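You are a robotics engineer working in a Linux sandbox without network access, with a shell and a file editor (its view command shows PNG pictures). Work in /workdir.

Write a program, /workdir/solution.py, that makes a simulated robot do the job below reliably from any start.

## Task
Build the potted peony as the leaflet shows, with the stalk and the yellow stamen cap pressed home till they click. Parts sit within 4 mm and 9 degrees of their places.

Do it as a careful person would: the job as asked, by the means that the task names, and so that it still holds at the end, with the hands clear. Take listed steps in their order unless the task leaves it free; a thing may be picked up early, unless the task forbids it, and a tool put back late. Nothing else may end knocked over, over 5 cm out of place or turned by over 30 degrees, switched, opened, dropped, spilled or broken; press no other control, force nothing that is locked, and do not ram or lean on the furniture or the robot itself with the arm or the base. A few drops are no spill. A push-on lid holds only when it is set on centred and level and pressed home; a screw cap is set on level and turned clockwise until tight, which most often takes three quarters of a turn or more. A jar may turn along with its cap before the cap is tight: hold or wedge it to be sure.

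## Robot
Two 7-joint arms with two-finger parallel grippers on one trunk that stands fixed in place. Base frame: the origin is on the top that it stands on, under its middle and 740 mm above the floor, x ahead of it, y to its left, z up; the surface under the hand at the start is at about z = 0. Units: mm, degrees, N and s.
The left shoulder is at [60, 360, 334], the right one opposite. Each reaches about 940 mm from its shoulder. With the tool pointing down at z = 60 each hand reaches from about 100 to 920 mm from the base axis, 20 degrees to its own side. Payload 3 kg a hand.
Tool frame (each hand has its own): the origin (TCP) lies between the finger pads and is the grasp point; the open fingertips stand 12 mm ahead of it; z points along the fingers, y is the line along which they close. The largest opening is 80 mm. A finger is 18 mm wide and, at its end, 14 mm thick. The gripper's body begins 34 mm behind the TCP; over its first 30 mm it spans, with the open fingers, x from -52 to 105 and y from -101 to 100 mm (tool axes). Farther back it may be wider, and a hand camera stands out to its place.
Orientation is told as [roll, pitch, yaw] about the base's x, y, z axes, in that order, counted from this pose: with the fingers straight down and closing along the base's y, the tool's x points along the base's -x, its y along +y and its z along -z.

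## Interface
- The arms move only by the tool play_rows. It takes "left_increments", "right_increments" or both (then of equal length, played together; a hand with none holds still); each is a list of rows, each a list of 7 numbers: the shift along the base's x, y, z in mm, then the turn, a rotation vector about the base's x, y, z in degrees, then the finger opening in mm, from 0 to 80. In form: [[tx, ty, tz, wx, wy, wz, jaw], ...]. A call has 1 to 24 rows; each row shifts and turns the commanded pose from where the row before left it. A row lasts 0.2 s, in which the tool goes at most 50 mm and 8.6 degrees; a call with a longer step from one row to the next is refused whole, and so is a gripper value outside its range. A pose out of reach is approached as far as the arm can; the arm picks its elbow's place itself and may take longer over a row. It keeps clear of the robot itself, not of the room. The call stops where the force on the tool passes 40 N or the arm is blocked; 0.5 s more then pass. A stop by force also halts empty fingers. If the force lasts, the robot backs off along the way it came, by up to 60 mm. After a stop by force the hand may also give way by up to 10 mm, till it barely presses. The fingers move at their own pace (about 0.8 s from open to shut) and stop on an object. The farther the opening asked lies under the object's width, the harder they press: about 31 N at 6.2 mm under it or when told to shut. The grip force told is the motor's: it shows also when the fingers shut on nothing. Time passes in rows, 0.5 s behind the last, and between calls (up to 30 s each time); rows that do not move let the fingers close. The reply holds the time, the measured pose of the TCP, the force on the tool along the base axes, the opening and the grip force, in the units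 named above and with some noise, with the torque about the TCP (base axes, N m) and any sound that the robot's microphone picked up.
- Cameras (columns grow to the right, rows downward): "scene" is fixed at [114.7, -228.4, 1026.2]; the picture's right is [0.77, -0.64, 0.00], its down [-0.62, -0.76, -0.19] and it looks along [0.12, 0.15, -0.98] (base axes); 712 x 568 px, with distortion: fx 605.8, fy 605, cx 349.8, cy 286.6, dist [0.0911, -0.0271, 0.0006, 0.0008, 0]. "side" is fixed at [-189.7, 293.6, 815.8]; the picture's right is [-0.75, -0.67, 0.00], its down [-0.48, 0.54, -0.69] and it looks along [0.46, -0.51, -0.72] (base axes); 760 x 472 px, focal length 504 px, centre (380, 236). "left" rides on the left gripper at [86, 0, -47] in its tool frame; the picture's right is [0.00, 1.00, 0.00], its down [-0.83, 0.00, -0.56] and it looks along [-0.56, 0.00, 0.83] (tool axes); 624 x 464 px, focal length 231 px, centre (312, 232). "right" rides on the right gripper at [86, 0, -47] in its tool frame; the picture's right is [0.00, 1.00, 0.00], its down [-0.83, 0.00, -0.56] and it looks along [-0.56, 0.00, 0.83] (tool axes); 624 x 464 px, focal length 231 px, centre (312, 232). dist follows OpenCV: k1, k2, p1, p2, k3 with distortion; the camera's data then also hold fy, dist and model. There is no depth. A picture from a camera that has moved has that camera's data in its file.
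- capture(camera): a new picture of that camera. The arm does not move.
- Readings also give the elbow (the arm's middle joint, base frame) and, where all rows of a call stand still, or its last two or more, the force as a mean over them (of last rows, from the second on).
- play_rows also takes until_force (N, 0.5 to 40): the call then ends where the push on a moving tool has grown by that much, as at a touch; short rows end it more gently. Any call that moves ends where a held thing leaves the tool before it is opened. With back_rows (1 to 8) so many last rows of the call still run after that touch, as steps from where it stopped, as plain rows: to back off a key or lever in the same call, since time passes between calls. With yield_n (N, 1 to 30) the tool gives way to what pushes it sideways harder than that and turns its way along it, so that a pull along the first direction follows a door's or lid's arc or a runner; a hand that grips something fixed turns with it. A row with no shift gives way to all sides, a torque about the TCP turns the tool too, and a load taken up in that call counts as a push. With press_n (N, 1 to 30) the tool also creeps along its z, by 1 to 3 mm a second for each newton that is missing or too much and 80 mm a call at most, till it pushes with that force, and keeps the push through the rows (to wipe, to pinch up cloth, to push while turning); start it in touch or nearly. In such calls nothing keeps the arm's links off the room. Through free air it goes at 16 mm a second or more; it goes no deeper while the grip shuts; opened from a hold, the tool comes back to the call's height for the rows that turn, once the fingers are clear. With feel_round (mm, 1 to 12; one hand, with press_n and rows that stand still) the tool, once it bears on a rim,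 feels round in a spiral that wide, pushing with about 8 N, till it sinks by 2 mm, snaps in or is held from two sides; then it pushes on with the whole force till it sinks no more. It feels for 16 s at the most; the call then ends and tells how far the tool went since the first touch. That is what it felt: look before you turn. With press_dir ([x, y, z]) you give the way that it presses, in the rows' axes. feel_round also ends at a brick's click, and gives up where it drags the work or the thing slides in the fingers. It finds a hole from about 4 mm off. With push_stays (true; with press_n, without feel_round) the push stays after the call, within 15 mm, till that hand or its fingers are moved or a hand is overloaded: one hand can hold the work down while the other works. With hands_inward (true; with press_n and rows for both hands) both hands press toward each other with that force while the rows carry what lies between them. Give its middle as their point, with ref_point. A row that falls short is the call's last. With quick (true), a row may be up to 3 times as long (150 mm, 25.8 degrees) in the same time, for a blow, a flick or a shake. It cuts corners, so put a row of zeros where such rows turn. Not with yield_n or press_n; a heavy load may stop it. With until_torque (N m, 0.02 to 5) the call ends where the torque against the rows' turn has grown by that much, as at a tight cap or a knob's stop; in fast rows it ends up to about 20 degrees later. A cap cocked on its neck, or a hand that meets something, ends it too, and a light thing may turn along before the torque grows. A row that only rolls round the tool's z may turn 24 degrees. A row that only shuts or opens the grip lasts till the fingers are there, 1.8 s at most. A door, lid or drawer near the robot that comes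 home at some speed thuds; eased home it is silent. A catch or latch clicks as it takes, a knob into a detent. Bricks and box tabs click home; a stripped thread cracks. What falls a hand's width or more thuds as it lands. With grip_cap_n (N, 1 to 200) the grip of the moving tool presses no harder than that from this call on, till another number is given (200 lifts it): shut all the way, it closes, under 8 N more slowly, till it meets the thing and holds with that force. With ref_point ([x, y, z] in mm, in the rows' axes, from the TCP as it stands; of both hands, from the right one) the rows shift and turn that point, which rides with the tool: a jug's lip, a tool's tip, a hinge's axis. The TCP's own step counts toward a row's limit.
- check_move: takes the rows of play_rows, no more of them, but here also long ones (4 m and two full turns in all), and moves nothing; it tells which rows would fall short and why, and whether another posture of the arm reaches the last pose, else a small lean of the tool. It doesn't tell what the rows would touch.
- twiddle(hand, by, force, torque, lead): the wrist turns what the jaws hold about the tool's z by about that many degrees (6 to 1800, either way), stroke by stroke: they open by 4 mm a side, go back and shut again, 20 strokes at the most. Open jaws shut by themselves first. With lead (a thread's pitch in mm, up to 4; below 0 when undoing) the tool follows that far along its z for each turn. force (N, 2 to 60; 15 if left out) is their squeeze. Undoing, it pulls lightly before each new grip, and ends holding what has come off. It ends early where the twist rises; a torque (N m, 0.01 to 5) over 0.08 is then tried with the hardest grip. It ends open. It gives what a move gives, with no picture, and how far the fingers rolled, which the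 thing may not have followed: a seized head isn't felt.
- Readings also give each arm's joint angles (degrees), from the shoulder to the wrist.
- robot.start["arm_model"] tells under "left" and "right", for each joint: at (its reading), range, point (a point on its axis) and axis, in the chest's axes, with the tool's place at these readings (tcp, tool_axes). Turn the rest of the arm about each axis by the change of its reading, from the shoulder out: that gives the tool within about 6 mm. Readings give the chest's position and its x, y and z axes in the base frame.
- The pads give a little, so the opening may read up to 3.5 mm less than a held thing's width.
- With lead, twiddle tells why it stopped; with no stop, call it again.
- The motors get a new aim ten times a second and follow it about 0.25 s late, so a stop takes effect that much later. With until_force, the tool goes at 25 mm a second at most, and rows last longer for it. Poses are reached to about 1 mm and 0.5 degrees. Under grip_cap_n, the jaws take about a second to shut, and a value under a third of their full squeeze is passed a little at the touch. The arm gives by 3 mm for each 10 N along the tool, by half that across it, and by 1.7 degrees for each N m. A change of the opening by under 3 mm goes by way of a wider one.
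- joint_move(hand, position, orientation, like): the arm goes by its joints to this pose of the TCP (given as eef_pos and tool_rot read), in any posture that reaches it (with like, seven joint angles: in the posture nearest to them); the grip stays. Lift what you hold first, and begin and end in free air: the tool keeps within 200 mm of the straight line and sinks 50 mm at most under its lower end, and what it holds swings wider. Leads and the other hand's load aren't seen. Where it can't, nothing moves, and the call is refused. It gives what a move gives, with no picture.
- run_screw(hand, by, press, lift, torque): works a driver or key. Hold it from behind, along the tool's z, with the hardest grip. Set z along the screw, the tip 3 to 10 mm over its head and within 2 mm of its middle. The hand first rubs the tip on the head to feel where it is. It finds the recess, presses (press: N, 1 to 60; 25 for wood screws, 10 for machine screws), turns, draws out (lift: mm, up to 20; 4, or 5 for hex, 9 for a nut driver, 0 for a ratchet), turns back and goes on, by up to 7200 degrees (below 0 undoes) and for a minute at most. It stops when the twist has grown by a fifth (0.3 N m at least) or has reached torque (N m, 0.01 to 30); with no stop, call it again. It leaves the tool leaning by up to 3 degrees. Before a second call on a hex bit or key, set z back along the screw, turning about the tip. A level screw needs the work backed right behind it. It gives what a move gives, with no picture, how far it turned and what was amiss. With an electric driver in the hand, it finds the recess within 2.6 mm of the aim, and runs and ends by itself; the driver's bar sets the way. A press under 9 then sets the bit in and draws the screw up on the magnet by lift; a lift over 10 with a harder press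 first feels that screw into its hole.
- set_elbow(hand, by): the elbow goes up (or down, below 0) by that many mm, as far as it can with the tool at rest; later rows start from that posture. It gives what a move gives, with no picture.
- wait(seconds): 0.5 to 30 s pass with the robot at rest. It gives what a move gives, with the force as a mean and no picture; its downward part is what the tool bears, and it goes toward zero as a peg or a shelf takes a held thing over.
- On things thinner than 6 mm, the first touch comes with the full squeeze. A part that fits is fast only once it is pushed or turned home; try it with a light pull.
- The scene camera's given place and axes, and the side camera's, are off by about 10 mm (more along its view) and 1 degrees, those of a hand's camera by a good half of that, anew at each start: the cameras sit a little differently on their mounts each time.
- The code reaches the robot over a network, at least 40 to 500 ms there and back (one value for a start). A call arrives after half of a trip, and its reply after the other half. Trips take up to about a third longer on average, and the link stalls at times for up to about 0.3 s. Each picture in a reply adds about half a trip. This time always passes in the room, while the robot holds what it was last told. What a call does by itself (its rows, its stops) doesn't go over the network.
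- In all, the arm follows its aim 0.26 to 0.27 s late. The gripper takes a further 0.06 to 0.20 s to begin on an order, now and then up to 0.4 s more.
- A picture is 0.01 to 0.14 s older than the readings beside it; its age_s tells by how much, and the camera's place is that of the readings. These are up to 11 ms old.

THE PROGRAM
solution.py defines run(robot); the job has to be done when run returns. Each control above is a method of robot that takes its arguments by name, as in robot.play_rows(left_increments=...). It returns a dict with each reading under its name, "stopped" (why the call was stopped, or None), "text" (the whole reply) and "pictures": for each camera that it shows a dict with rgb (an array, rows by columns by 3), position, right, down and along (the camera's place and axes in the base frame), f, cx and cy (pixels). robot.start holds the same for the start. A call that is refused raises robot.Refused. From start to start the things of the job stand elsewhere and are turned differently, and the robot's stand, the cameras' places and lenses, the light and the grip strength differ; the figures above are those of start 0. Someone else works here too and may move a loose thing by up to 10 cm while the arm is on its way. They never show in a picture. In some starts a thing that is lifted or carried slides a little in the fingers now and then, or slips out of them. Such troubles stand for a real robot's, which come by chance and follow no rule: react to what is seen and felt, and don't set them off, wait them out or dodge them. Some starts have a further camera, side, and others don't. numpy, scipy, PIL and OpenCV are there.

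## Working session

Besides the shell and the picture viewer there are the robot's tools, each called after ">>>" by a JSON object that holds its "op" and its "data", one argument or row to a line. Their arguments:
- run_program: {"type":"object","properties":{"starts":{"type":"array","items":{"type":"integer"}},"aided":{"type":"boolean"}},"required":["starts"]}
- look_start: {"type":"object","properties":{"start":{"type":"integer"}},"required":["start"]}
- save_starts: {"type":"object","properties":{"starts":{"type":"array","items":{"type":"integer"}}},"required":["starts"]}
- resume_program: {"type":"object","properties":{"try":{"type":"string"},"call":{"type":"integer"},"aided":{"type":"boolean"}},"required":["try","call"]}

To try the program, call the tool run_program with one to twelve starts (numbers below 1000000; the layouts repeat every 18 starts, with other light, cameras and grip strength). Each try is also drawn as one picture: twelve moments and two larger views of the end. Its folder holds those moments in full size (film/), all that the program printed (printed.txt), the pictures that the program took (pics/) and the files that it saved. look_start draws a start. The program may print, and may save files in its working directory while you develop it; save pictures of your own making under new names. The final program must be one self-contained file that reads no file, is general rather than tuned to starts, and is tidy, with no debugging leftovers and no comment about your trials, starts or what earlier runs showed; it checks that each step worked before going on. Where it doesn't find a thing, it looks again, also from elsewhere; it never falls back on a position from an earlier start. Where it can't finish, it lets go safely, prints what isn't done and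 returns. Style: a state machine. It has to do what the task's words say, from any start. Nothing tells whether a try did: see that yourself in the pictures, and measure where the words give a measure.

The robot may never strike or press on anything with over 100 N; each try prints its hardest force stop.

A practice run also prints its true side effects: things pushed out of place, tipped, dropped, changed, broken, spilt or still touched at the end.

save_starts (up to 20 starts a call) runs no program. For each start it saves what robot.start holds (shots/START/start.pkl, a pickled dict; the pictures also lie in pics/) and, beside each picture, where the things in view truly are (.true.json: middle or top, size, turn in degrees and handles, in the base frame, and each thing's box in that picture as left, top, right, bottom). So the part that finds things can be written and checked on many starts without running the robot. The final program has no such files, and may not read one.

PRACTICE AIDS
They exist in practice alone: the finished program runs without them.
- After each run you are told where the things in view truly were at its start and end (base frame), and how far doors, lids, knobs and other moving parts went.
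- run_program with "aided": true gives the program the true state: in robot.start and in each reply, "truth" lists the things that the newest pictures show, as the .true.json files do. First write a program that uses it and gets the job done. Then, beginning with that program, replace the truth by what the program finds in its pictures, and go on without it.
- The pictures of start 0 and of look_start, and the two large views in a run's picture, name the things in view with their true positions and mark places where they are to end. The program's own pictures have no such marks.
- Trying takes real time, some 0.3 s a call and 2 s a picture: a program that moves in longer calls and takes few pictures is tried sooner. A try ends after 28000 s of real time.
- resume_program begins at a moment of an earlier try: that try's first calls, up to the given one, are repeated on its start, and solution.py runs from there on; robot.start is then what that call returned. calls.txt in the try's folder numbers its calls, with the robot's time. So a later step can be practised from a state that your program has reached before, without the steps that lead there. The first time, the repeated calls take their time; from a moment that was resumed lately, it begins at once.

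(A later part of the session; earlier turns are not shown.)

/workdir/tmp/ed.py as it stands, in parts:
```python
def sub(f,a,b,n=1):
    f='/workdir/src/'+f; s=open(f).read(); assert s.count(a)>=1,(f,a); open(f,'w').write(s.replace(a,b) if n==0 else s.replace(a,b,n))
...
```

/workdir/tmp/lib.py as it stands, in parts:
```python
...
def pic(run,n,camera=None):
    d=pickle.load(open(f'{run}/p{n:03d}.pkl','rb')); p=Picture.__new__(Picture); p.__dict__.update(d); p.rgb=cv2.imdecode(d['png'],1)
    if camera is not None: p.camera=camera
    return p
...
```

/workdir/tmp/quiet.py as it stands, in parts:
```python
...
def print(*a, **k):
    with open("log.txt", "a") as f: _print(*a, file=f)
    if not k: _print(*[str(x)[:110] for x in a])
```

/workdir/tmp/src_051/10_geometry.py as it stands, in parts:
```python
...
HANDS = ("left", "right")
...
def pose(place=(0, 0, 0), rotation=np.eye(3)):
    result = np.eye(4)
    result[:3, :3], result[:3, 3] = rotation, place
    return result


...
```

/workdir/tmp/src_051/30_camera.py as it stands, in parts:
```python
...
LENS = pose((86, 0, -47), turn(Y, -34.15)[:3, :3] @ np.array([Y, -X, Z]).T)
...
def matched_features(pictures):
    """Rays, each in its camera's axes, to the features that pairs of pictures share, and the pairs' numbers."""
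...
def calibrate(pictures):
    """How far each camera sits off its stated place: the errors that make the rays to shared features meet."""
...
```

```bash
cd /workdir; sed -n '/thread \[.stamen cap/,$p' runs/051_start75/log.txt | grep -v "  fit\|refused" | cut -c1-130; echo; for s in 73 74 75 77 79 80 81 82 83 85 86 89; do echo "$s: $(sed -n '/pick \[.calyx/,/next_part \[.calyx/p' runs/051_start$s/log.txt | grep "  shut\|in hand\|STOPPED\|  threaded" | sed 's/\[[0-9.]* c[0-9]*\] *//; s/stopped.*left the tool[^(]*/LEFT/; s/tcp r,h.*//; s/\[[^]]*\] 0.00/v/' | tr '\n' '|' | cut -c1-330)"; done
```

```text
[1053.3 c650] thread ['stamen cap'] right s123 cpu 132
[1062.5 c655]   threaded 9.50 7.95 [0.6, -0.2, 0.4] 13.20
[1063.5 c656] release ['stamen cap'] right s124 cpu 132
[1065.4 c657] heard snap
[1067.9 c659] check ['stamen cap'] right s125 cpu 132
[1081.4 c670]   seat [0.45 0.55 1.77] 1.64 0.01
[1081.4 c670] press_home ['stamen cap'] right s126 cpu 133
[1097.6 c676]   pressed [-0.23  0.56 11.57] [0.2, -1.3, 0.4]
[1099.5 c677]   pressed [ 0.07  1.16 11.37] [-2.1, -2.0, 24.9]
[1101.1 c678] check ['stamen cap'] right s127 cpu 133
[1112.4 c686]   seat [0.78 0.39 2.29] 2.27 0.00
[1112.4 c686] press_home ['stamen cap'] right s128 cpu 134
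[1126.9 c693]   pressed [-0.23  0.26 11.67] [-0.1, 0.6, 0.3]
[1129.1 c694]   pressed [ 0.67  0.36 11.57] [-0.9, 0.1, 2.2]
[1130.7 c695] check ['stamen cap'] right s129 cpu 134
[1141.9 c703]   seat [0.86 0.64 1.94] 1.96 -0.03
[1141.9 c703] press_home ['stamen cap'] right s130 cpu 135
[1156.3 c710]   pressed [-0.53  0.06 11.57] [-0.8, 0.3, 1.0]
[1158.5 c711]   pressed [-0.23  0.26 11.57] [0.0, 0.2, 1.1]
[1160.1 c712] check ['stamen cap'] right s131 cpu 135
[1172.3 c720]   seat [0.82 0.5  1.95] 2.14 -0.03
[1172.3 c720] next_part ['stamen cap'] right s132 cpu 136
[1172.3 c720] finish [] right s133 cpu 136
The peony is built.
[1175.9 c721] cpu 134.68 pictures 114 MB 358

73: shut 44.90 45 [ 0.21 -0.   -0.62] 18.61|in hand [-0.95  0.31 -1.13] tilt 2.92 |STOPPED play_rows LEFT([252.1, 37.8, 276.5], 0.1)] None|shut 45.80 45 v|in hand [-0.43  0.12 -1.49] tilt 0.84 |threaded 35 34.49 [0.8, 0.2, -0.6] 45.80|
74: shut 43.90 45 v|shut 43.60 45 v|STOPPED joint_move LEFT([470.7, 165.3, 241.5], 0.0)] None|shut 46.00 45 v|in hand [-0.59  0.13  0.59] tilt 3.20 |threaded 35 34.59 [0.0, 0.7, -0.5] 45.90|
75: shut 44.40 45 v|in hand [-1.83  0.55 -0.32] tilt 1.00 |threaded 35 33.97 [-0.1, -0.1, 0.2] 44.30|
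77: shut 44.60 45 v|in hand [ 0.18 -0.45  0.47] tilt 0.93 |threaded 35 34.92 [-0.1, 0.4, -0.7] 44.60|
79: shut 44.40 45 v|in hand [ 0.29 -0.83 -0.68] tilt 1.19 |threaded 35 35.77 [-0.4, -1.0, -0.6] 44.50|
80: shut 45.90 45 v|in hand [-1.38  0.66 -0.73] tilt 2.75 |threaded 35 34.97 [0.1, -0.1, 0.6] 45.80|
81: shut 44.00 45 [ 0.68 -0.13 -1.6 ] 12.00|in hand [-1.24 -0.27 -1.45] tilt 2.06 |threaded 35 34.92 [-0.4, -0.6, -0.5] 44.00|
82: shut 44.10 45 v|in hand [-0.53  0.44  1.43] tilt 1.21 |threaded 35 33.94 [0.8, 0.1, 0.0] 43.70|
83: shut 44.30 45 [0.47 0.51 0.23] 5.44|STOPPED joint_move LEFT([357.9, 44.8, 318.4], 0.0)] None|shut 46.50 45 v|in hand [-0.97  0.68  0.19] tilt 2.01 |threaded 35 33.67 [-0.5, 1.0, 0.3] 46.50|
85: shut 44.60 45 v|in hand [ 0.47 -0.52 -0.32] tilt 1.11 |threaded 35 34.70 [0.7, -0.5, 0.1] 44.30|
86: shut 45.80 45 v|in hand [-0.4   0.32 -0.62] tilt 2.03 |threaded 35 35.22 [0.0, 0.2, -0.1] 45.80|
89: shut 44.80 45 [-1.44 -0.28 -0.2 ] 12.00|in hand [-1.11  0.58 -0.14] tilt 2.66 |threaded 35 33.96 [0.2, -0.6, 0.2] 44.60|
```

```bash
cd /workdir && python3 - <<'E'
import re,glob,collections,numpy as np
D=collections.defaultdict(list); L=collections.Counter(); N=collections.Counter()
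for f in glob.glob('runs/051*/log.txt')+glob.glob('runs/02[013578]_*/printed.txt')+glob.glob('runs/030*/printed.txt'):
    name=None
    for l in open(f):
        m=re.search(r"\] (\w+) \['([a-z ]+)'\]",l)
        if m: name=m[2]; N[name]+=m[1]=='deliver'
        m=re.search(r"in hand \[([^\]]*)\] tilt ([\d.]+)",l)
        if m: D[name].append([*map(float,m[1].split()),float(m[2])])
        if l.startswith('[') and 'left the tool' in l or 'not in the fingers' in l: L[name]+=1
for n,v in D.items():
    v=np.array(v); d=v[:,:3]-np.median(v[:,:3],0)
    print(n,'carried',N[n],'lost',L[n],'| big z',np.sort(d[np.abs(d[:,2])>2.5,2]).round(1),'big x',np.sort(d[np.abs(d[:,0])>3.5,0]).round(0)[:12] if n in('calyx','stamen cap','small petal ring') else '','tilt>8',np.sort(v[v[:,3]>8,3]).round()[:12])
E
for s in 73 74 75 77 79 80 81 82 83 85 86 89; do sed -n '/thread \[.stamen cap/,$p' runs/051_start$s/log.txt | grep "threaded\|heard\|release\|seat\|press_home" | sed 's/\[[0-9.]* c[0-9]*\] *//; s/\[.stamen.*//; s/\(threaded [0-9. ]*\).*/\1/; s/\(seat \[[^]]*\]\).*/\1/' | tr '\n' '|' | cut -c1-170; echo; done
```

```text
stalk carried 40 lost 0 | big z [-3.5] big x  tilt>8 []
large leaf spray carried 46 lost 2 | big z [ 3.1 15.4 22.5 29.6] big x  tilt>8 [19. 28. 35.]
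lower sleeve carried 46 lost 0 | big z [] big x  tilt>8 []
small leaf spray carried 62 lost 1 | big z [-7.2  7.6 13.3 21.5] big x  tilt>8 [37. 39. 39. 40.]
upper sleeve carried 45 lost 1 | big z [] big x  tilt>8 []
calyx carried 50 lost 8 | big z [] big x [] tilt>8 []
large petal ring carried 45 lost 2 | big z [-3.   2.5  4.7  6.8] big x  tilt>8 [ 8.  9.  9.  9.  9. 10. 12. 17.]
medium petal ring carried 57 lost 4 | big z [3.1 3.3 4.3] big x  tilt>8 [ 8.  9.  9.  9.  9. 10. 10. 10. 11. 11. 12. 13.]
small petal ring carried 42 lost 3 | big z [] big x [-7.] tilt>8 []
stamen cap carried 74 lost 3 | big z [-8.5  5.6] big x [8.] tilt>8 [ 8. 10. 12. 49.]
threaded 7 7.16 |release |seat [ 0.3  -0.45  2.35]|press_home |heard snap|seat [ 0.4 -0.2  1.6]|press_home |seat [ 0.32 -0.11  1.67]|press_home |seat [ 0.24 -0.13  1.38]|

threaded 7 6.75 |release |seat [-0.52 -0.75  1.49]|press_home |heard snap|seat [ 1.07 -0.18  0.82]|

threaded 9.50 7.95 |release |heard snap|seat [0.45 0.55 1.77]|press_home |seat [0.78 0.39 2.29]|press_home |seat [0.86 0.64 1.94]|press_home |seat [0.82 0.5  1.95]|

threaded 5 5.76 |release |seat [-0.2   0.08  1.88]|press_home |heard snap|seat [-0.07 -0.17  0.35]|

threaded 7 7.86 |release |seat [-0.8   0.15  1.67]|press_home |heard snap|seat [ 0.47 -0.04  0.6 ]|

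threaded 7 6.55 |release |seat [ 0.46 -0.3   1.79]|press_home |heard snap|seat [ 0.86 -0.16  0.68]|

threaded 7 6.46 |release |seat [0.01 0.2  1.05]|press_home |heard snap|seat [ 0.33 -0.02  0.36]|

threaded 5 5.27 |release |seat [-0.83 -0.05  1.03]|press_home |heard snap|seat [-0.11 -0.22  0.75]|

threaded 7 5.99 |release |seat [-0.   -0.33  0.8 ]|press_home |heard snap|seat [ 0.38 -0.37  0.2 ]|

threaded 7 6.73 |release |seat [0.36 0.03 2.22]|press_home |heard snap|seat [-0.02  0.45  1.1 ]|

threaded 5 5.39 |release |seat [-0.44 -0.35  1.75]|press_home |heard snap|seat [0.22 0.15 1.29]|

threaded 7 7.10 |release |seat [ 0.63 -1.62  1.11]|press_home |heard snap|seat [ 0.8  -1.07  0.54]|
```

```bash
cd /workdir && grep -h "calibration\|\] mat " runs/051_start83/log.txt | cut -c1-150; grep -h "calibration" runs/051_*/log.txt runs/0[23]*/printed.txt | awk '{print $4":"$5}' | sort -t: -k2 -n | tr '\n' ' '; echo; grep -n "def calibrate" -B42 -A42 src/30_camera.py
```

```text
[8.1 c7] mat 0.38 [360.   -2.5   0. ] z[0. 0. 1.] 0.00
[80.3 c58] calibration 8442 0.29 [ 1.59  0.5   3.07 -1.05  0.07 -0.3  -2.17  0.99  3.77 -0.41  1.9   0.09]
[102.1 c66] mat 0.38 [360.   -2.5   0. ] z[0. 0. 1.] 0.00
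[171.1 c117] calibration 8277 0.43 [ 2.38  1.14  2.77 -0.87 -0.15 -0.24  6.67  2.65  3.3   0.01 -0.55 -0.16]
[171.1 c117] mat 0.40 [365.   0.   0.] z[0. 0. 1.] 0.00
8442:0.29 5692:0.43 6456:0.43 6721:0.43 8277:0.43 6057:0.44 6673:0.45 6990:0.46 7049:0.46 5978:0.47 6234:0.47 6243:0.47 6651:0.47 7295:0.47 7322:0.47 7434:0.47 5605:0.48 6078:0.48 6852:0.48 7080:0.48 7097:0.48 5990:0.49 6972:0.49 7013:0.49 7022:0.49 7923:0.49 8231:0.49 6519:0.50 6929:0.50 6738:0.51 7065:0.51 7101:0.51 5826:0.52 6862:0.52 6902:0.52 8646:0.52 5366:0.53 5789:0.53 5886:0.53 6117:0.53 6898:0.53 5489:0.54 5591:0.54 5638:0.54 6193:0.54 6885:0.54 4435:0.55 5991:0.55 6087:0.55 7233:0.55 7548:0.55 8475:0.55 4800:0.57 5682:0.58 4696:0.59 
61-    def wide_edges(self):
62-        return 2 * cv2.GaussianBlur(self.edges, (0, 0), 2.5)
63-
64-
65-def free_ranges(eye, rays, blockers):
66-    """How far each ray of unit length goes before it meets one of the spheres."""
67-    offsets = blockers[:, :3] - eye
68-    along = np.float32(rays) @ np.float32(offsets.T)
69-    inside = np.float32(blockers[:, 3] ** 2 - (offsets ** 2).sum(1)) + along ** 2
70-    return np.where((inside > 0) & (along > 0), along - np.sqrt(np.abs(inside)), FAR).min(-1, initial=FAR)
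71-
72-
73-def sample(image, pixels):
74-    flat = np.reshape(pixels, (-1, 2)).astype(np.float32)
75-    padded = np.resize(flat, (len(flat) // 1024 + 1, 1024, 2))
76-    values = cv2.remap(image, padded, None, cv2.INTER_LINEAR, borderMode=cv2.BORDER_REPLICATE)
77-    return values.reshape((-1,) + image.shape[2:])[:len(flat)].reshape(np.shape(pixels)[:-1] + image.shape[2:])
78-
79-
80-def viewing_pose(eye, target, roll, lift):
81-    """The tool pose that puts the camera at the eye, with the target so many degrees over the picture's middle."""
82-    camera = with_axis(pose(eye, DOWN) @ turn(Z, 90.0), np.subtract(target, eye))
83-    return camera @ turn(Z, -float(roll)) @ turn(X, -float(lift)) @ inverse(LENS)
84-
85-
86-def matched_features(pictures):
87-    """Rays, each in its camera's axes, to the features that pairs of pictures share, and the pairs' numbers."""
88-    sift = cv2.SIFT_create(900, contrastThreshold=0.02, enable_precise_upscale=True)
89-    found = [sift.detectAndCompute(cv2.cvtColor(p.rgb, cv2.COLOR_RGB2GRAY), None) for p in pictures]
90-    pairs, first, second = [], [], []
91-    for i, j in itertools.combinations(range(len(pictures)), 2):
92-        if min(len(found[i][0]), len(found[j][0])) < 2:
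93-            continue
94-        for best, runner_up in cv2.BFMatcher().knnMatch(found[i][1], found[j][1], k=2):
95-            a, b = found[i][0][best.queryIdx].pt, found[j][0][best.trainIdx].pt
96-            if best.distance < 0.7 * runner_up.distance and np.hypot(a[0] - b[0], a[1] - b[1]) > 4:
97-                pairs.append((i, j))
98-                first.append(pictures[i].rays(np.array([a]))[0])
99-                second.append(pictures[j].rays(np.array([b]))[0])
100-    return np.array(pairs), np.array(first), np.array(second)
101-
102-
103:def calibrate(pictures):
104-    """How far each camera sits off its stated place: the errors that make the rays to shared features meet."""
105-    pairs, first, second = matched_features(pictures)
106-    if len(pairs) < 200:
107-        raise Setback("too few features to calibrate the cameras")
108-
109-    def errors(x):
110-        return {hand: pose(v[:3], Rotation.from_rotvec(v[3:] / 100).as_matrix())
111-                for hand, v in zip(HANDS, x.reshape(2, 6))}
112-
113-    def misses(x):
114-        cameras = np.array([p.tool @ LENS @ errors(x)[p.hand] for p in pictures])
115-        a, b = cameras[pairs[:, 0]], cameras[pairs[:, 1]]
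116-        ray_a, ray_b = np.einsum("nij,nj->ni", a[:, :3, :3], first), np.einsum("nij,nj->ni", b[:, :3, :3], second)
117-        baseline = b[:, :3, 3] - a[:, :3, 3]
118-        line_a = np.einsum("nji,nj->ni", a[:, :3, :2], np.cross(baseline, ray_b))
119-        line_b = np.einsum("nji,nj->ni", b[:, :3, :2], np.cross(baseline, ray_a))
120-        scale = np.sqrt((line_a ** 2).sum(1) + (line_b ** 2).sum(1))
121-        return pictures[0].focal * (np.cross(baseline, ray_a) * ray_b).sum(1) / scale
122-
123-    x = np.zeros(12)
124-    for tolerance in 3, 1, 0.3:
125-        x = least_squares(misses, x, loss="cauchy", f_scale=tolerance).x
126-    dbg("calibration", len(pairs), (np.abs(misses(x)) < 0.5).mean(), x)  #DBG
127-    if (np.abs(misses(x)) < 0.7).mean() < 0.35:
128-        raise Setback("the cameras' pictures do not agree")
129-    return errors(x)
130-
131-
```

```bash
cd /workdir && export OMP_NUM_THREADS=1 && cat > tmp/t_cal.py <<'E'
exec(open('/workdir/tmp/lib.py').read())
def prep(run,ns):
    P=[pic(run,n) for n in ns]; pairs,first,second=matched_features(P)
    return dict(tools=np.array([p.tool for p in P]),hands=[p.hand for p in P],f=P[0].focal,pairs=pairs,first=first,second=second)
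def mk(d):
    pairs,first,second=d['pairs'],d['first'],d['second']
    def misses(x):
        e={hand: pose(v[:3], Rotation.from_rotvec(v[3:] / 100).as_matrix()) for hand, v in zip(HANDS, x.reshape(2, 6))}
        cameras = np.array([t @ LENS @ e[h] for t,h in zip(d['tools'],d['hands'])])
        a, b = cameras[pairs[:, 0]], cameras[pairs[:, 1]]
        ray_a, ray_b = np.einsum("nij,nj->ni", a[:, :3, :3], first), np.einsum("nij,nj->ni", b[:, :3, :3], second)
        baseline = b[:, :3, 3] - a[:, :3, 3]
        line_a = np.einsum("nji,nj->ni", a[:, :3, :2], np.cross(baseline, ray_b))
        line_b = np.einsum("nji,nj->ni", b[:, :3, :2], np.cross(baseline, ray_a))
        scale = np.sqrt((line_a ** 2).sum(1) + (line_b ** 2).sum(1))
        return d['f'] * (np.cross(baseline, ray_a) * ray_b).sum(1) / scale
    return misses
if __name__=='__main__':
    d=prep('/workdir/runs/051_start83',range(1,19)); m=mk(d)
    good=np.array([2.38,1.14,2.77,-0.87,-0.15,-0.24,6.67,2.65,3.3,0.01,-0.55,-0.16])
    for x0,tols in ((np.zeros(12),(3,1,.3)),(good,(.3,)),(good,(1,.3)),(np.zeros(12),(1,.3)),(np.zeros(12),(.3,))):
        x=x0
        for t in tols:
            r=least_squares(m,x,loss='cauchy',f_scale=t); x=r.x; print(t,round(r.cost,1),(np.abs(m(x))<.7).mean().round(3),x)
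        print()
    r=m(good)
    for k in range(18):
        s=(d['pairs']==k).any(1); print(k,d['hands'][k][0],s.sum(),(np.abs(r[s])<.7).mean().round(2),np.median(np.abs(r[s])).round(1),end=' | ')
E
python3 tmp/t_cal.py
```

```text
3 100122.0 0.309 [-1.8  -1.34  3.61 -1.59  1.08 -0.11  1.95  0.71  3.9  -0.52  0.73 -0.03]
1 16183.1 0.328 [-0.1  -0.48  3.39 -1.34  0.57 -0.21 -0.06  0.9   3.86 -0.46  1.32 -0.01]
0.3 2098.2 0.34 [ 1.59  0.5   3.07 -1.05  0.07 -0.3  -2.17  0.99  3.77 -0.41  1.9   0.09]

0.3 1919.7 0.486 [ 2.26  1.09  2.57 -0.87 -0.15 -0.3   6.69  2.51  3.09 -0.03 -0.54 -0.07]

1 15478.4 0.486 [ 2.26  1.14  2.55 -0.85 -0.15 -0.31  6.78  2.52  3.09 -0.03 -0.57 -0.08]
0.3 1919.7 0.486 [ 2.26  1.09  2.57 -0.87 -0.15 -0.3   6.69  2.51  3.09 -0.03 -0.54 -0.07]

1 15478.4 0.486 [ 2.26  1.14  2.55 -0.85 -0.15 -0.31  6.78  2.52  3.09 -0.03 -0.57 -0.08]
0.3 1919.7 0.486 [ 2.26  1.09  2.57 -0.87 -0.15 -0.3   6.69  2.51  3.09 -0.03 -0.54 -0.07]

0.3 1919.7 0.486 [ 2.26  1.09  2.57 -0.87 -0.15 -0.3   6.69  2.51  3.09 -0.03 -0.54 -0.07]

0 l 825 0.44 1.8 | 1 r 690 0.51 0.7 | 2 l 694 0.23 30.7 | 3 l 722 0.5 0.7 | 4 l 776 0.35 8.7 | 5 l 1021 0.48 0.9 | 6 l 1237 0.61 0.4 | 7 l 1343 0.5 0.6 | 8 l 1300 0.56 0.4 | 9 l 1133 0.61 0.4 | 10 r 687 0.28 26.2 | 11 r 517 0.23 28.7 | 12 r 682 0.32 13.0 | 13 r 839 0.54 0.6 | 14 r 952 0.6 0.4 | 15 r 1046 0.64 0.3 | 16 r 1329 0.41 6.1 | 17 r 1091 0.5 0.7 | 
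```

```bash
cd /workdir && wc -l src/* && sed -n 60,170p src/30_camera.py && cat tmp/t_cal.py && cat build.py
```

```text
   196 src/10_geometry.py
   146 src/20_arm.py
   131 src/30_camera.py
   185 src/34_outline.py
   224 src/36_parts.py
   507 src/40_motion.py
   216 src/50_survey.py
   806 src/60_builder.py
    40 src/dev_bound.py
    53 src/dev_collect.py
    48 src/dev_far.py
    29 src/dev_flip.py
    40 src/dev_probe.py
    32 src/dev_push.py
   129 src/dev_tail.py
    29 src/dev_why.py
  2811 total
    @cached_property
    def wide_edges(self):
        return 2 * cv2.GaussianBlur(self.edges, (0, 0), 2.5)


def free_ranges(eye, rays, blockers):
    """How far each ray of unit length goes before it meets one of the spheres."""
    offsets = blockers[:, :3] - eye
    along = np.float32(rays) @ np.float32(offsets.T)
    inside = np.float32(blockers[:, 3] ** 2 - (offsets ** 2).sum(1)) + along ** 2
    return np.where((inside > 0) & (along > 0), along - np.sqrt(np.abs(inside)), FAR).min(-1, initial=FAR)


def sample(image, pixels):
    flat = np.reshape(pixels, (-1, 2)).astype(np.float32)
    padded = np.resize(flat, (len(flat) // 1024 + 1, 1024, 2))
    values = cv2.remap(image, padded, None, cv2.INTER_LINEAR, borderMode=cv2.BORDER_REPLICATE)
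    return values.reshape((-1,) + image.shape[2:])[:len(flat)].reshape(np.shape(pixels)[:-1] + image.shape[2:])


def viewing_pose(eye, target, roll, lift):
    """The tool pose that puts the camera at the eye, with the target so many degrees over the picture's middle."""
    camera = with_axis(pose(eye, DOWN) @ turn(Z, 90.0), np.subtract(target, eye))
    return camera @ turn(Z, -float(roll)) @ turn(X, -float(lift)) @ inverse(LENS)


def matched_features(pictures):
    """Rays, each in its camera's axes, to the features that pairs of pictures share, and the pairs' numbers."""
    sift = cv2.SIFT_create(900, contrastThreshold=0.02, enable_precise_upscale=True)
    found = [sift.detectAndCompute(cv2.cvtColor(p.rgb, cv2.COLOR_RGB2GRAY), None) for p in pictures]
    pairs, first, second = [], [], []
    for i, j in itertools.combinations(range(len(pictures)), 2):
        if min(len(found[i][0]), len(found[j][0])) < 2:
            continue
        for best, runner_up in cv2.BFMatcher().knnMatch(found[i][1], found[j][1], k=2):
            a, b = found[i][0][best.queryIdx].pt, found[j][0][best.trainIdx].pt
            if best.distance < 0.7 * runner_up.distance and np.hypot(a[0] - b[0], a[1] - b[1]) > 4:
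                pairs.append((i, j))
                first.append(pictures[i].rays(np.array([a]))[0])
                second.append(pictures[j].rays(np.array([b]))[0])
    return np.array(pairs), np.array(first), np.array(second)


def calibrate(pictures):
    """How far each camera sits off its stated place: the errors that make the rays to shared features meet."""
    pairs, first, second = matched_features(pictures)
    if len(pairs) < 200:
        raise Setback("too few features to calibrate the cameras")

    def errors(x):
        return {hand: pose(v[:3], Rotation.from_rotvec(v[3:] / 100).as_matrix())
                for hand, v in zip(HANDS, x.reshape(2, 6))}

    def misses(x):
        cameras = np.array([p.tool @ LENS @ errors(x)[p.hand] for p in pictures])
        a, b = cameras[pairs[:, 0]], cameras[pairs[:, 1]]
        ray_a, ray_b = np.einsum("nij,nj->ni", a[:, :3, :3], first), np.einsum("nij,nj->ni", b[:, :3, :3], second)
        baseline = b[:, :3, 3] - a[:, :3, 3]
        line_a = np.einsum("nji,nj->ni", a[:, :3, :2], np.cross(baseline, ray_b))
        line_b = np.einsum("nji,nj->ni", b[:, :3, :2], np.cross(baseline, ray_a))
        scale = np.sqrt((line_a ** 2).sum(1) + (line_b ** 2).sum(1))
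        return pictures[0].focal * (np.cross(baseline, ray_a) * ray_b).sum(1) / scale

    x = np.zeros(12)
    for tolerance in 3, 1, 0.3:
        x = least_squares(misses, x, loss="cauchy", f_scale=tolerance).x
    dbg("calibration", len(pairs), (np.abs(misses(x)) < 0.5).mean(), x)  #DBG
    if (np.abs(misses(x)) < 0.7).mean() < 0.35:
        raise Setback("the cameras' pictures do not agree")
    return errors(x)


exec(open('/workdir/tmp/lib.py').read())
def prep(run,ns):
    P=[pic(run,n) for n in ns]; pairs,first,second=matched_features(P)
    return dict(tools=np.array([p.tool for p in P]),hands=[p.hand for p in P],f=P[0].focal,pairs=pairs,first=first,second=second)
def mk(d):
    pairs,first,second=d['pairs'],d['first'],d['second']
    def misses(x):
        e={hand: pose(v[:3], Rotation.from_rotvec(v[3:] / 100).as_matrix()) for hand, v in zip(HANDS, x.reshape(2, 6))}
        cameras = np.array([t @ LENS @ e[h] for t,h in zip(d['tools'],d['hands'])])
        a, b = cameras[pairs[:, 0]], cameras[pairs[:, 1]]
        ray_a, ray_b = np.einsum("nij,nj->ni", a[:, :3, :3], first), np.einsum("nij,nj->ni", b[:, :3, :3], second)
        baseline = b[:, :3, 3] - a[:, :3, 3]
        line_a = np.einsum("nji,nj->ni", a[:, :3, :2], np.cross(baseline, ray_b))
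        line_b = np.einsum("nji,nj->ni", b[:, :3, :2], np.cross(baseline, ray_a))
        scale = np.sqrt((line_a ** 2).sum(1) + (line_b ** 2).sum(1))
        return d['f'] * (np.cross(baseline, ray_a) * ray_b).sum(1) / scale
    return misses
if __name__=='__main__':
    d=prep('/workdir/runs/051_start83',range(1,19)); m=mk(d)
    good=np.array([2.38,1.14,2.77,-0.87,-0.15,-0.24,6.67,2.65,3.3,0.01,-0.55,-0.16])
    for x0,tols in ((np.zeros(12),(3,1,.3)),(good,(.3,)),(good,(1,.3)),(np.zeros(12),(1,.3)),(np.zeros(12),(.3,))):
        x=x0
        for t in tols:
            r=least_squares(m,x,loss='cauchy',f_scale=t); x=r.x; print(t,round(r.cost,1),(np.abs(m(x))<.7).mean().round(3),x)
        print()
    r=m(good)
    for k in range(18):
        s=(d['pairs']==k).any(1); print(k,d['hands'][k][0],s.sum(),(np.abs(r[s])<.7).mean().round(2),np.median(np.abs(r[s])).round(1),end=' | ')
import sys,glob,re
mode=sys.argv[1]
extra=sys.argv[2:]
files=sorted(glob.glob('/workdir/src/[0-9]*.py'))
s=''.join(open(f).read() for f in files)
if mode=='final':
    s=''.join(l for l in s.splitlines(True) if not l.rstrip().endswith('#DBG'))
    open('/workdir/solution.py','w').write(s.rstrip('\n')+'\n')
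elif mode=='after':
    s+=open('/workdir/src/dev_tail.py').read()+''.join(open(f).read() for f in extra)
    open('/workdir/solution.py','w').write(s)
else:
    s+=''.join(open(f).read() for f in extra)+open('/workdir/src/dev_tail.py').read()
    open('/workdir/solution.py' if mode=='dev' else '/workdir/tmp/prog.py','w').write(s)
compile(s,'solution','exec')
```

```bash
cd /workdir && cat > tmp/e1.py <<'E'
exec(open('/workdir/tmp/ed.py').read())
sub('30_camera.py','''    x = np.zeros(12)
    for tolerance in 3, 1, 0.3:
        x = least_squares(misses, x, loss="cauchy", f_scale=tolerance).x
''','''    def solve(tolerances):
        fit = least_squares(misses, np.zeros(12), loss="cauchy", f_scale=tolerances[0])
        for tolerance in tolerances[1:]:
            fit = least_squares(misses, fit.x, loss="cauchy", f_scale=tolerance)
        return fit

    x = min(map(solve, [(3, 1, 0.3), (1, 0.3), (0.3,)]), key=lambda fit: fit.cost).x
''')
E
python3 tmp/e1.py && python3 build.py lib && python3 build.py final && cat tmp/lib.py | head -40 && cat > tmp/t_cal2.py <<'E'
import time,glob
exec(open('/workdir/tmp/lib.py').read())
for run in sorted(glob.glob('/workdir/runs/051_start*')):
    import os
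    if not os.path.isdir(run): continue
    try:
        P=[pic(run,n) for n in range(1,19)]
    except Exception as e:
        print(run,e); continue
    t=time.time()
    try: calibrate(P)
    except Setback as e: print('setback',e)
    print(run[-12:],round(time.time()-t,1))
E
OMP_NUM_THREADS=1 python3 tmp/t_cal2.py
```

```text
import sys,glob,pickle,time,subprocess
sys.path[:0]=['/workdir/tmp']
from mont import mont
exec(''.join(open(f).read() for f in sorted(glob.glob('/workdir/src/[0-9]*.py')))+'\nif "run" not in globals(): run=None\n'+open('/workdir/src/dev_tail.py').read())
def pic(run,n,camera=None):
    d=pickle.load(open(f'{run}/p{n:03d}.pkl','rb')); p=Picture.__new__(Picture); p.__dict__.update(d); p.rgb=cv2.imdecode(d['png'],1)
    if camera is not None: p.camera=camera
    return p
def dumps(pattern,tag):
    for run in sorted(glob.glob('/workdir/runs/'+pattern)):
        for f in sorted(glob.glob(run+'/d[0-9]*.pkl')):
            d=pickle.load(open(f,'rb'))
            if d['tag']==tag:
                d['pictures']=[pic(run,n,c) for n,c in zip(d['pictures'],d['cameras'])]; d['run']=run.split('/')[-1]; d['file']=f.split('/')[-1][:-4]; yield d
def label(im,t):
    im=np.ascontiguousarray(im); cv2.putText(im,t,(3,13),0,.42,(0,255,255),1); return im
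def zoom(p,X,half=22,size=240,gamma=.7):
    uv=p.project(np.array(X,float)); r=half*p.focal/apply(inverse(p.camera),X)[2]
    M=np.array([[2*r/size,0,uv[0]-r],[0,2*r/size,uv[1]-r]])
    im=cv2.warpAffine(p.rgb[:,:,::-1],M,(size,size),flags=cv2.INTER_CUBIC|cv2.WARP_INVERSE_MAP)
    return (255*(im/255.)**gamma).astype(np.uint8),(lambda q:(q-uv+r)*size/(2*r))
def save(ims,cols,name='a'): cv2.imwrite(f'/workdir/tmp/{name}.png',mont(ims,cols))
def overlay(p,outline,P,half=22,size=240,X=None,text=''):
    X=apply(P,outline.points[0]*Z) if X is None else X
    im,m=zoom(p,X,half,size); im=np.ascontiguousarray(im)
    _,px,_,sh=outline.seen(p,P[None])
    for q in m(px[0][sh[0]]): cv2.circle(im,(int(q[0]*4),int(q[1]*4)),3,(255,0,255) if outline.__dict__.get('c') is None else (0,255,255),-1,shift=2)
    return label(im,text)
def tpose(t,h):
    c=np.array(t['centre'],float)
    if 'spray' in t['name']: c-=heading(t['yaw'])*(17 if 'large' in t['name'] else 12)
    c[2]=t['foot_top_z'][0]
    return pose(c)@turn(Z,float(t['yaw']))
[ c] calibration 7049 0.46 [-0.08  2.23 -0.72 -0.05 -0.63 -1.4   2.35 -0.75  2.04 -0.82  0.93 -0.28]
/051_start73 7.4
[ c] calibration 7101 0.52 [ 1.28  1.53 -2.09  0.41  0.01 -0.18  1.67 -1.62  0.29 -0.66  0.42  0.41]
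/051_start74 7.4
[ c] calibration 4435 0.55 [  2.04   4.93 -10.78   1.25  -0.37  -0.6   -4.3   -5.83  -2.91  -0.07  -0.07   0.7 ]
/051_start75 5.7
[ c] calibration 6721 0.43 [ 1.52  7.3   6.75 -0.45  0.03  0.37  2.93  5.89 -3.42 -0.52 -0.59 -0.62]
/051_start77 5.8
[ c] calibration 6972 0.49 [-2.4   0.95 -3.87  0.35 -0.27  0.27 -2.34  3.72  2.02 -0.25 -0.56 -0.25]
/051_start79 7.3
[ c] calibration 6738 0.52 [ 1.36 -1.09 -3.09 -0.16  0.05 -0.28 -3.08 -0.26 -2.57 -0.93 -0.16 -1.18]
/051_start80 6.9
[ c] calibration 8231 0.49 [  2.42  -1.83 -11.03  -0.23   0.23  -0.07  -7.56  -5.63   0.61  -1.37  -0.43  -0.77]
/051_start81 6.3
[ c] calibration 6902 0.52 [ 0.41  2.18 12.22  0.19 -0.36  0.25 -1.42  3.77  1.06 -0.99  0.7  -0.14]
/051_start82 6.0
[ c] calibration 8442 0.45 [ 2.26  1.09  2.57 -0.87 -0.15 -0.3   6.69  2.51  3.09 -0.03 -0.54 -0.07]
/051_start83 7.7
[ c] calibration 6519 0.50 [ 2.36 -6.49  1.53 -0.82 -0.03  0.21 -0.57 -1.75 -6.35  0.62  0.44  1.42]
/051_start85 4.8
[ c] calibration 7022 0.49 [-1.04  4.28 -8.    0.15 -0.63  0.    2.25  2.13  2.98 -0.29  0.74  0.59]
/051_start86 4.4
[ c] calibration 5789 0.53 [-3.1  -5.64 -8.88  0.77  0.52 -0.01 -2.09  3.3   4.34 -0.59 -0.86 -0.42]
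/051_start89 4.4
```

```bash
cd /workdir && python3 build.py final && wc solution.py && grep -n -i "dbg\|pickle\|open(\|truth\|start [0-9]" solution.py; awk 'length>120' solution.py | wc -l; python3 - <<'E'
import ast,re
s=open('solution.py').read(); t=ast.parse(s)
names=set()
for n in ast.walk(t):
    if isinstance(n,(ast.FunctionDef,ast.ClassDef)): names.add(n.name)
for n in t.body:
    if isinstance(n,ast.Assign):
        for x in n.targets:
            for y in ast.walk(x):
                if isinstance(y,ast.Name): names.add(y.id)
    if isinstance(n,(ast.Import,ast.ImportFrom)):
        for a in n.names: names.add(a.asname or a.name)
print([n for n in names if len(re.findall(r'\b'+re.escape(n)+r'\b',s))<2])
E
python3 -m pyflakes solution.py 2>&1 | head; md5sum solution.py; cp solution.py tmp/solution_052.py; rm -rf tmp/src_052; cp -r src tmp/src_052
```

```text
  2384  14467 120330 solution.py
1069:    def way_into_the_open(self, posture, on_tool):
1113:            for posture in self.way_into_the_open(end, on_tool)[1:]:
0
['__add__']
python3.13: No module named pyflakes
e5f92b41c8338952071c8e871043f2d2  solution.py
```

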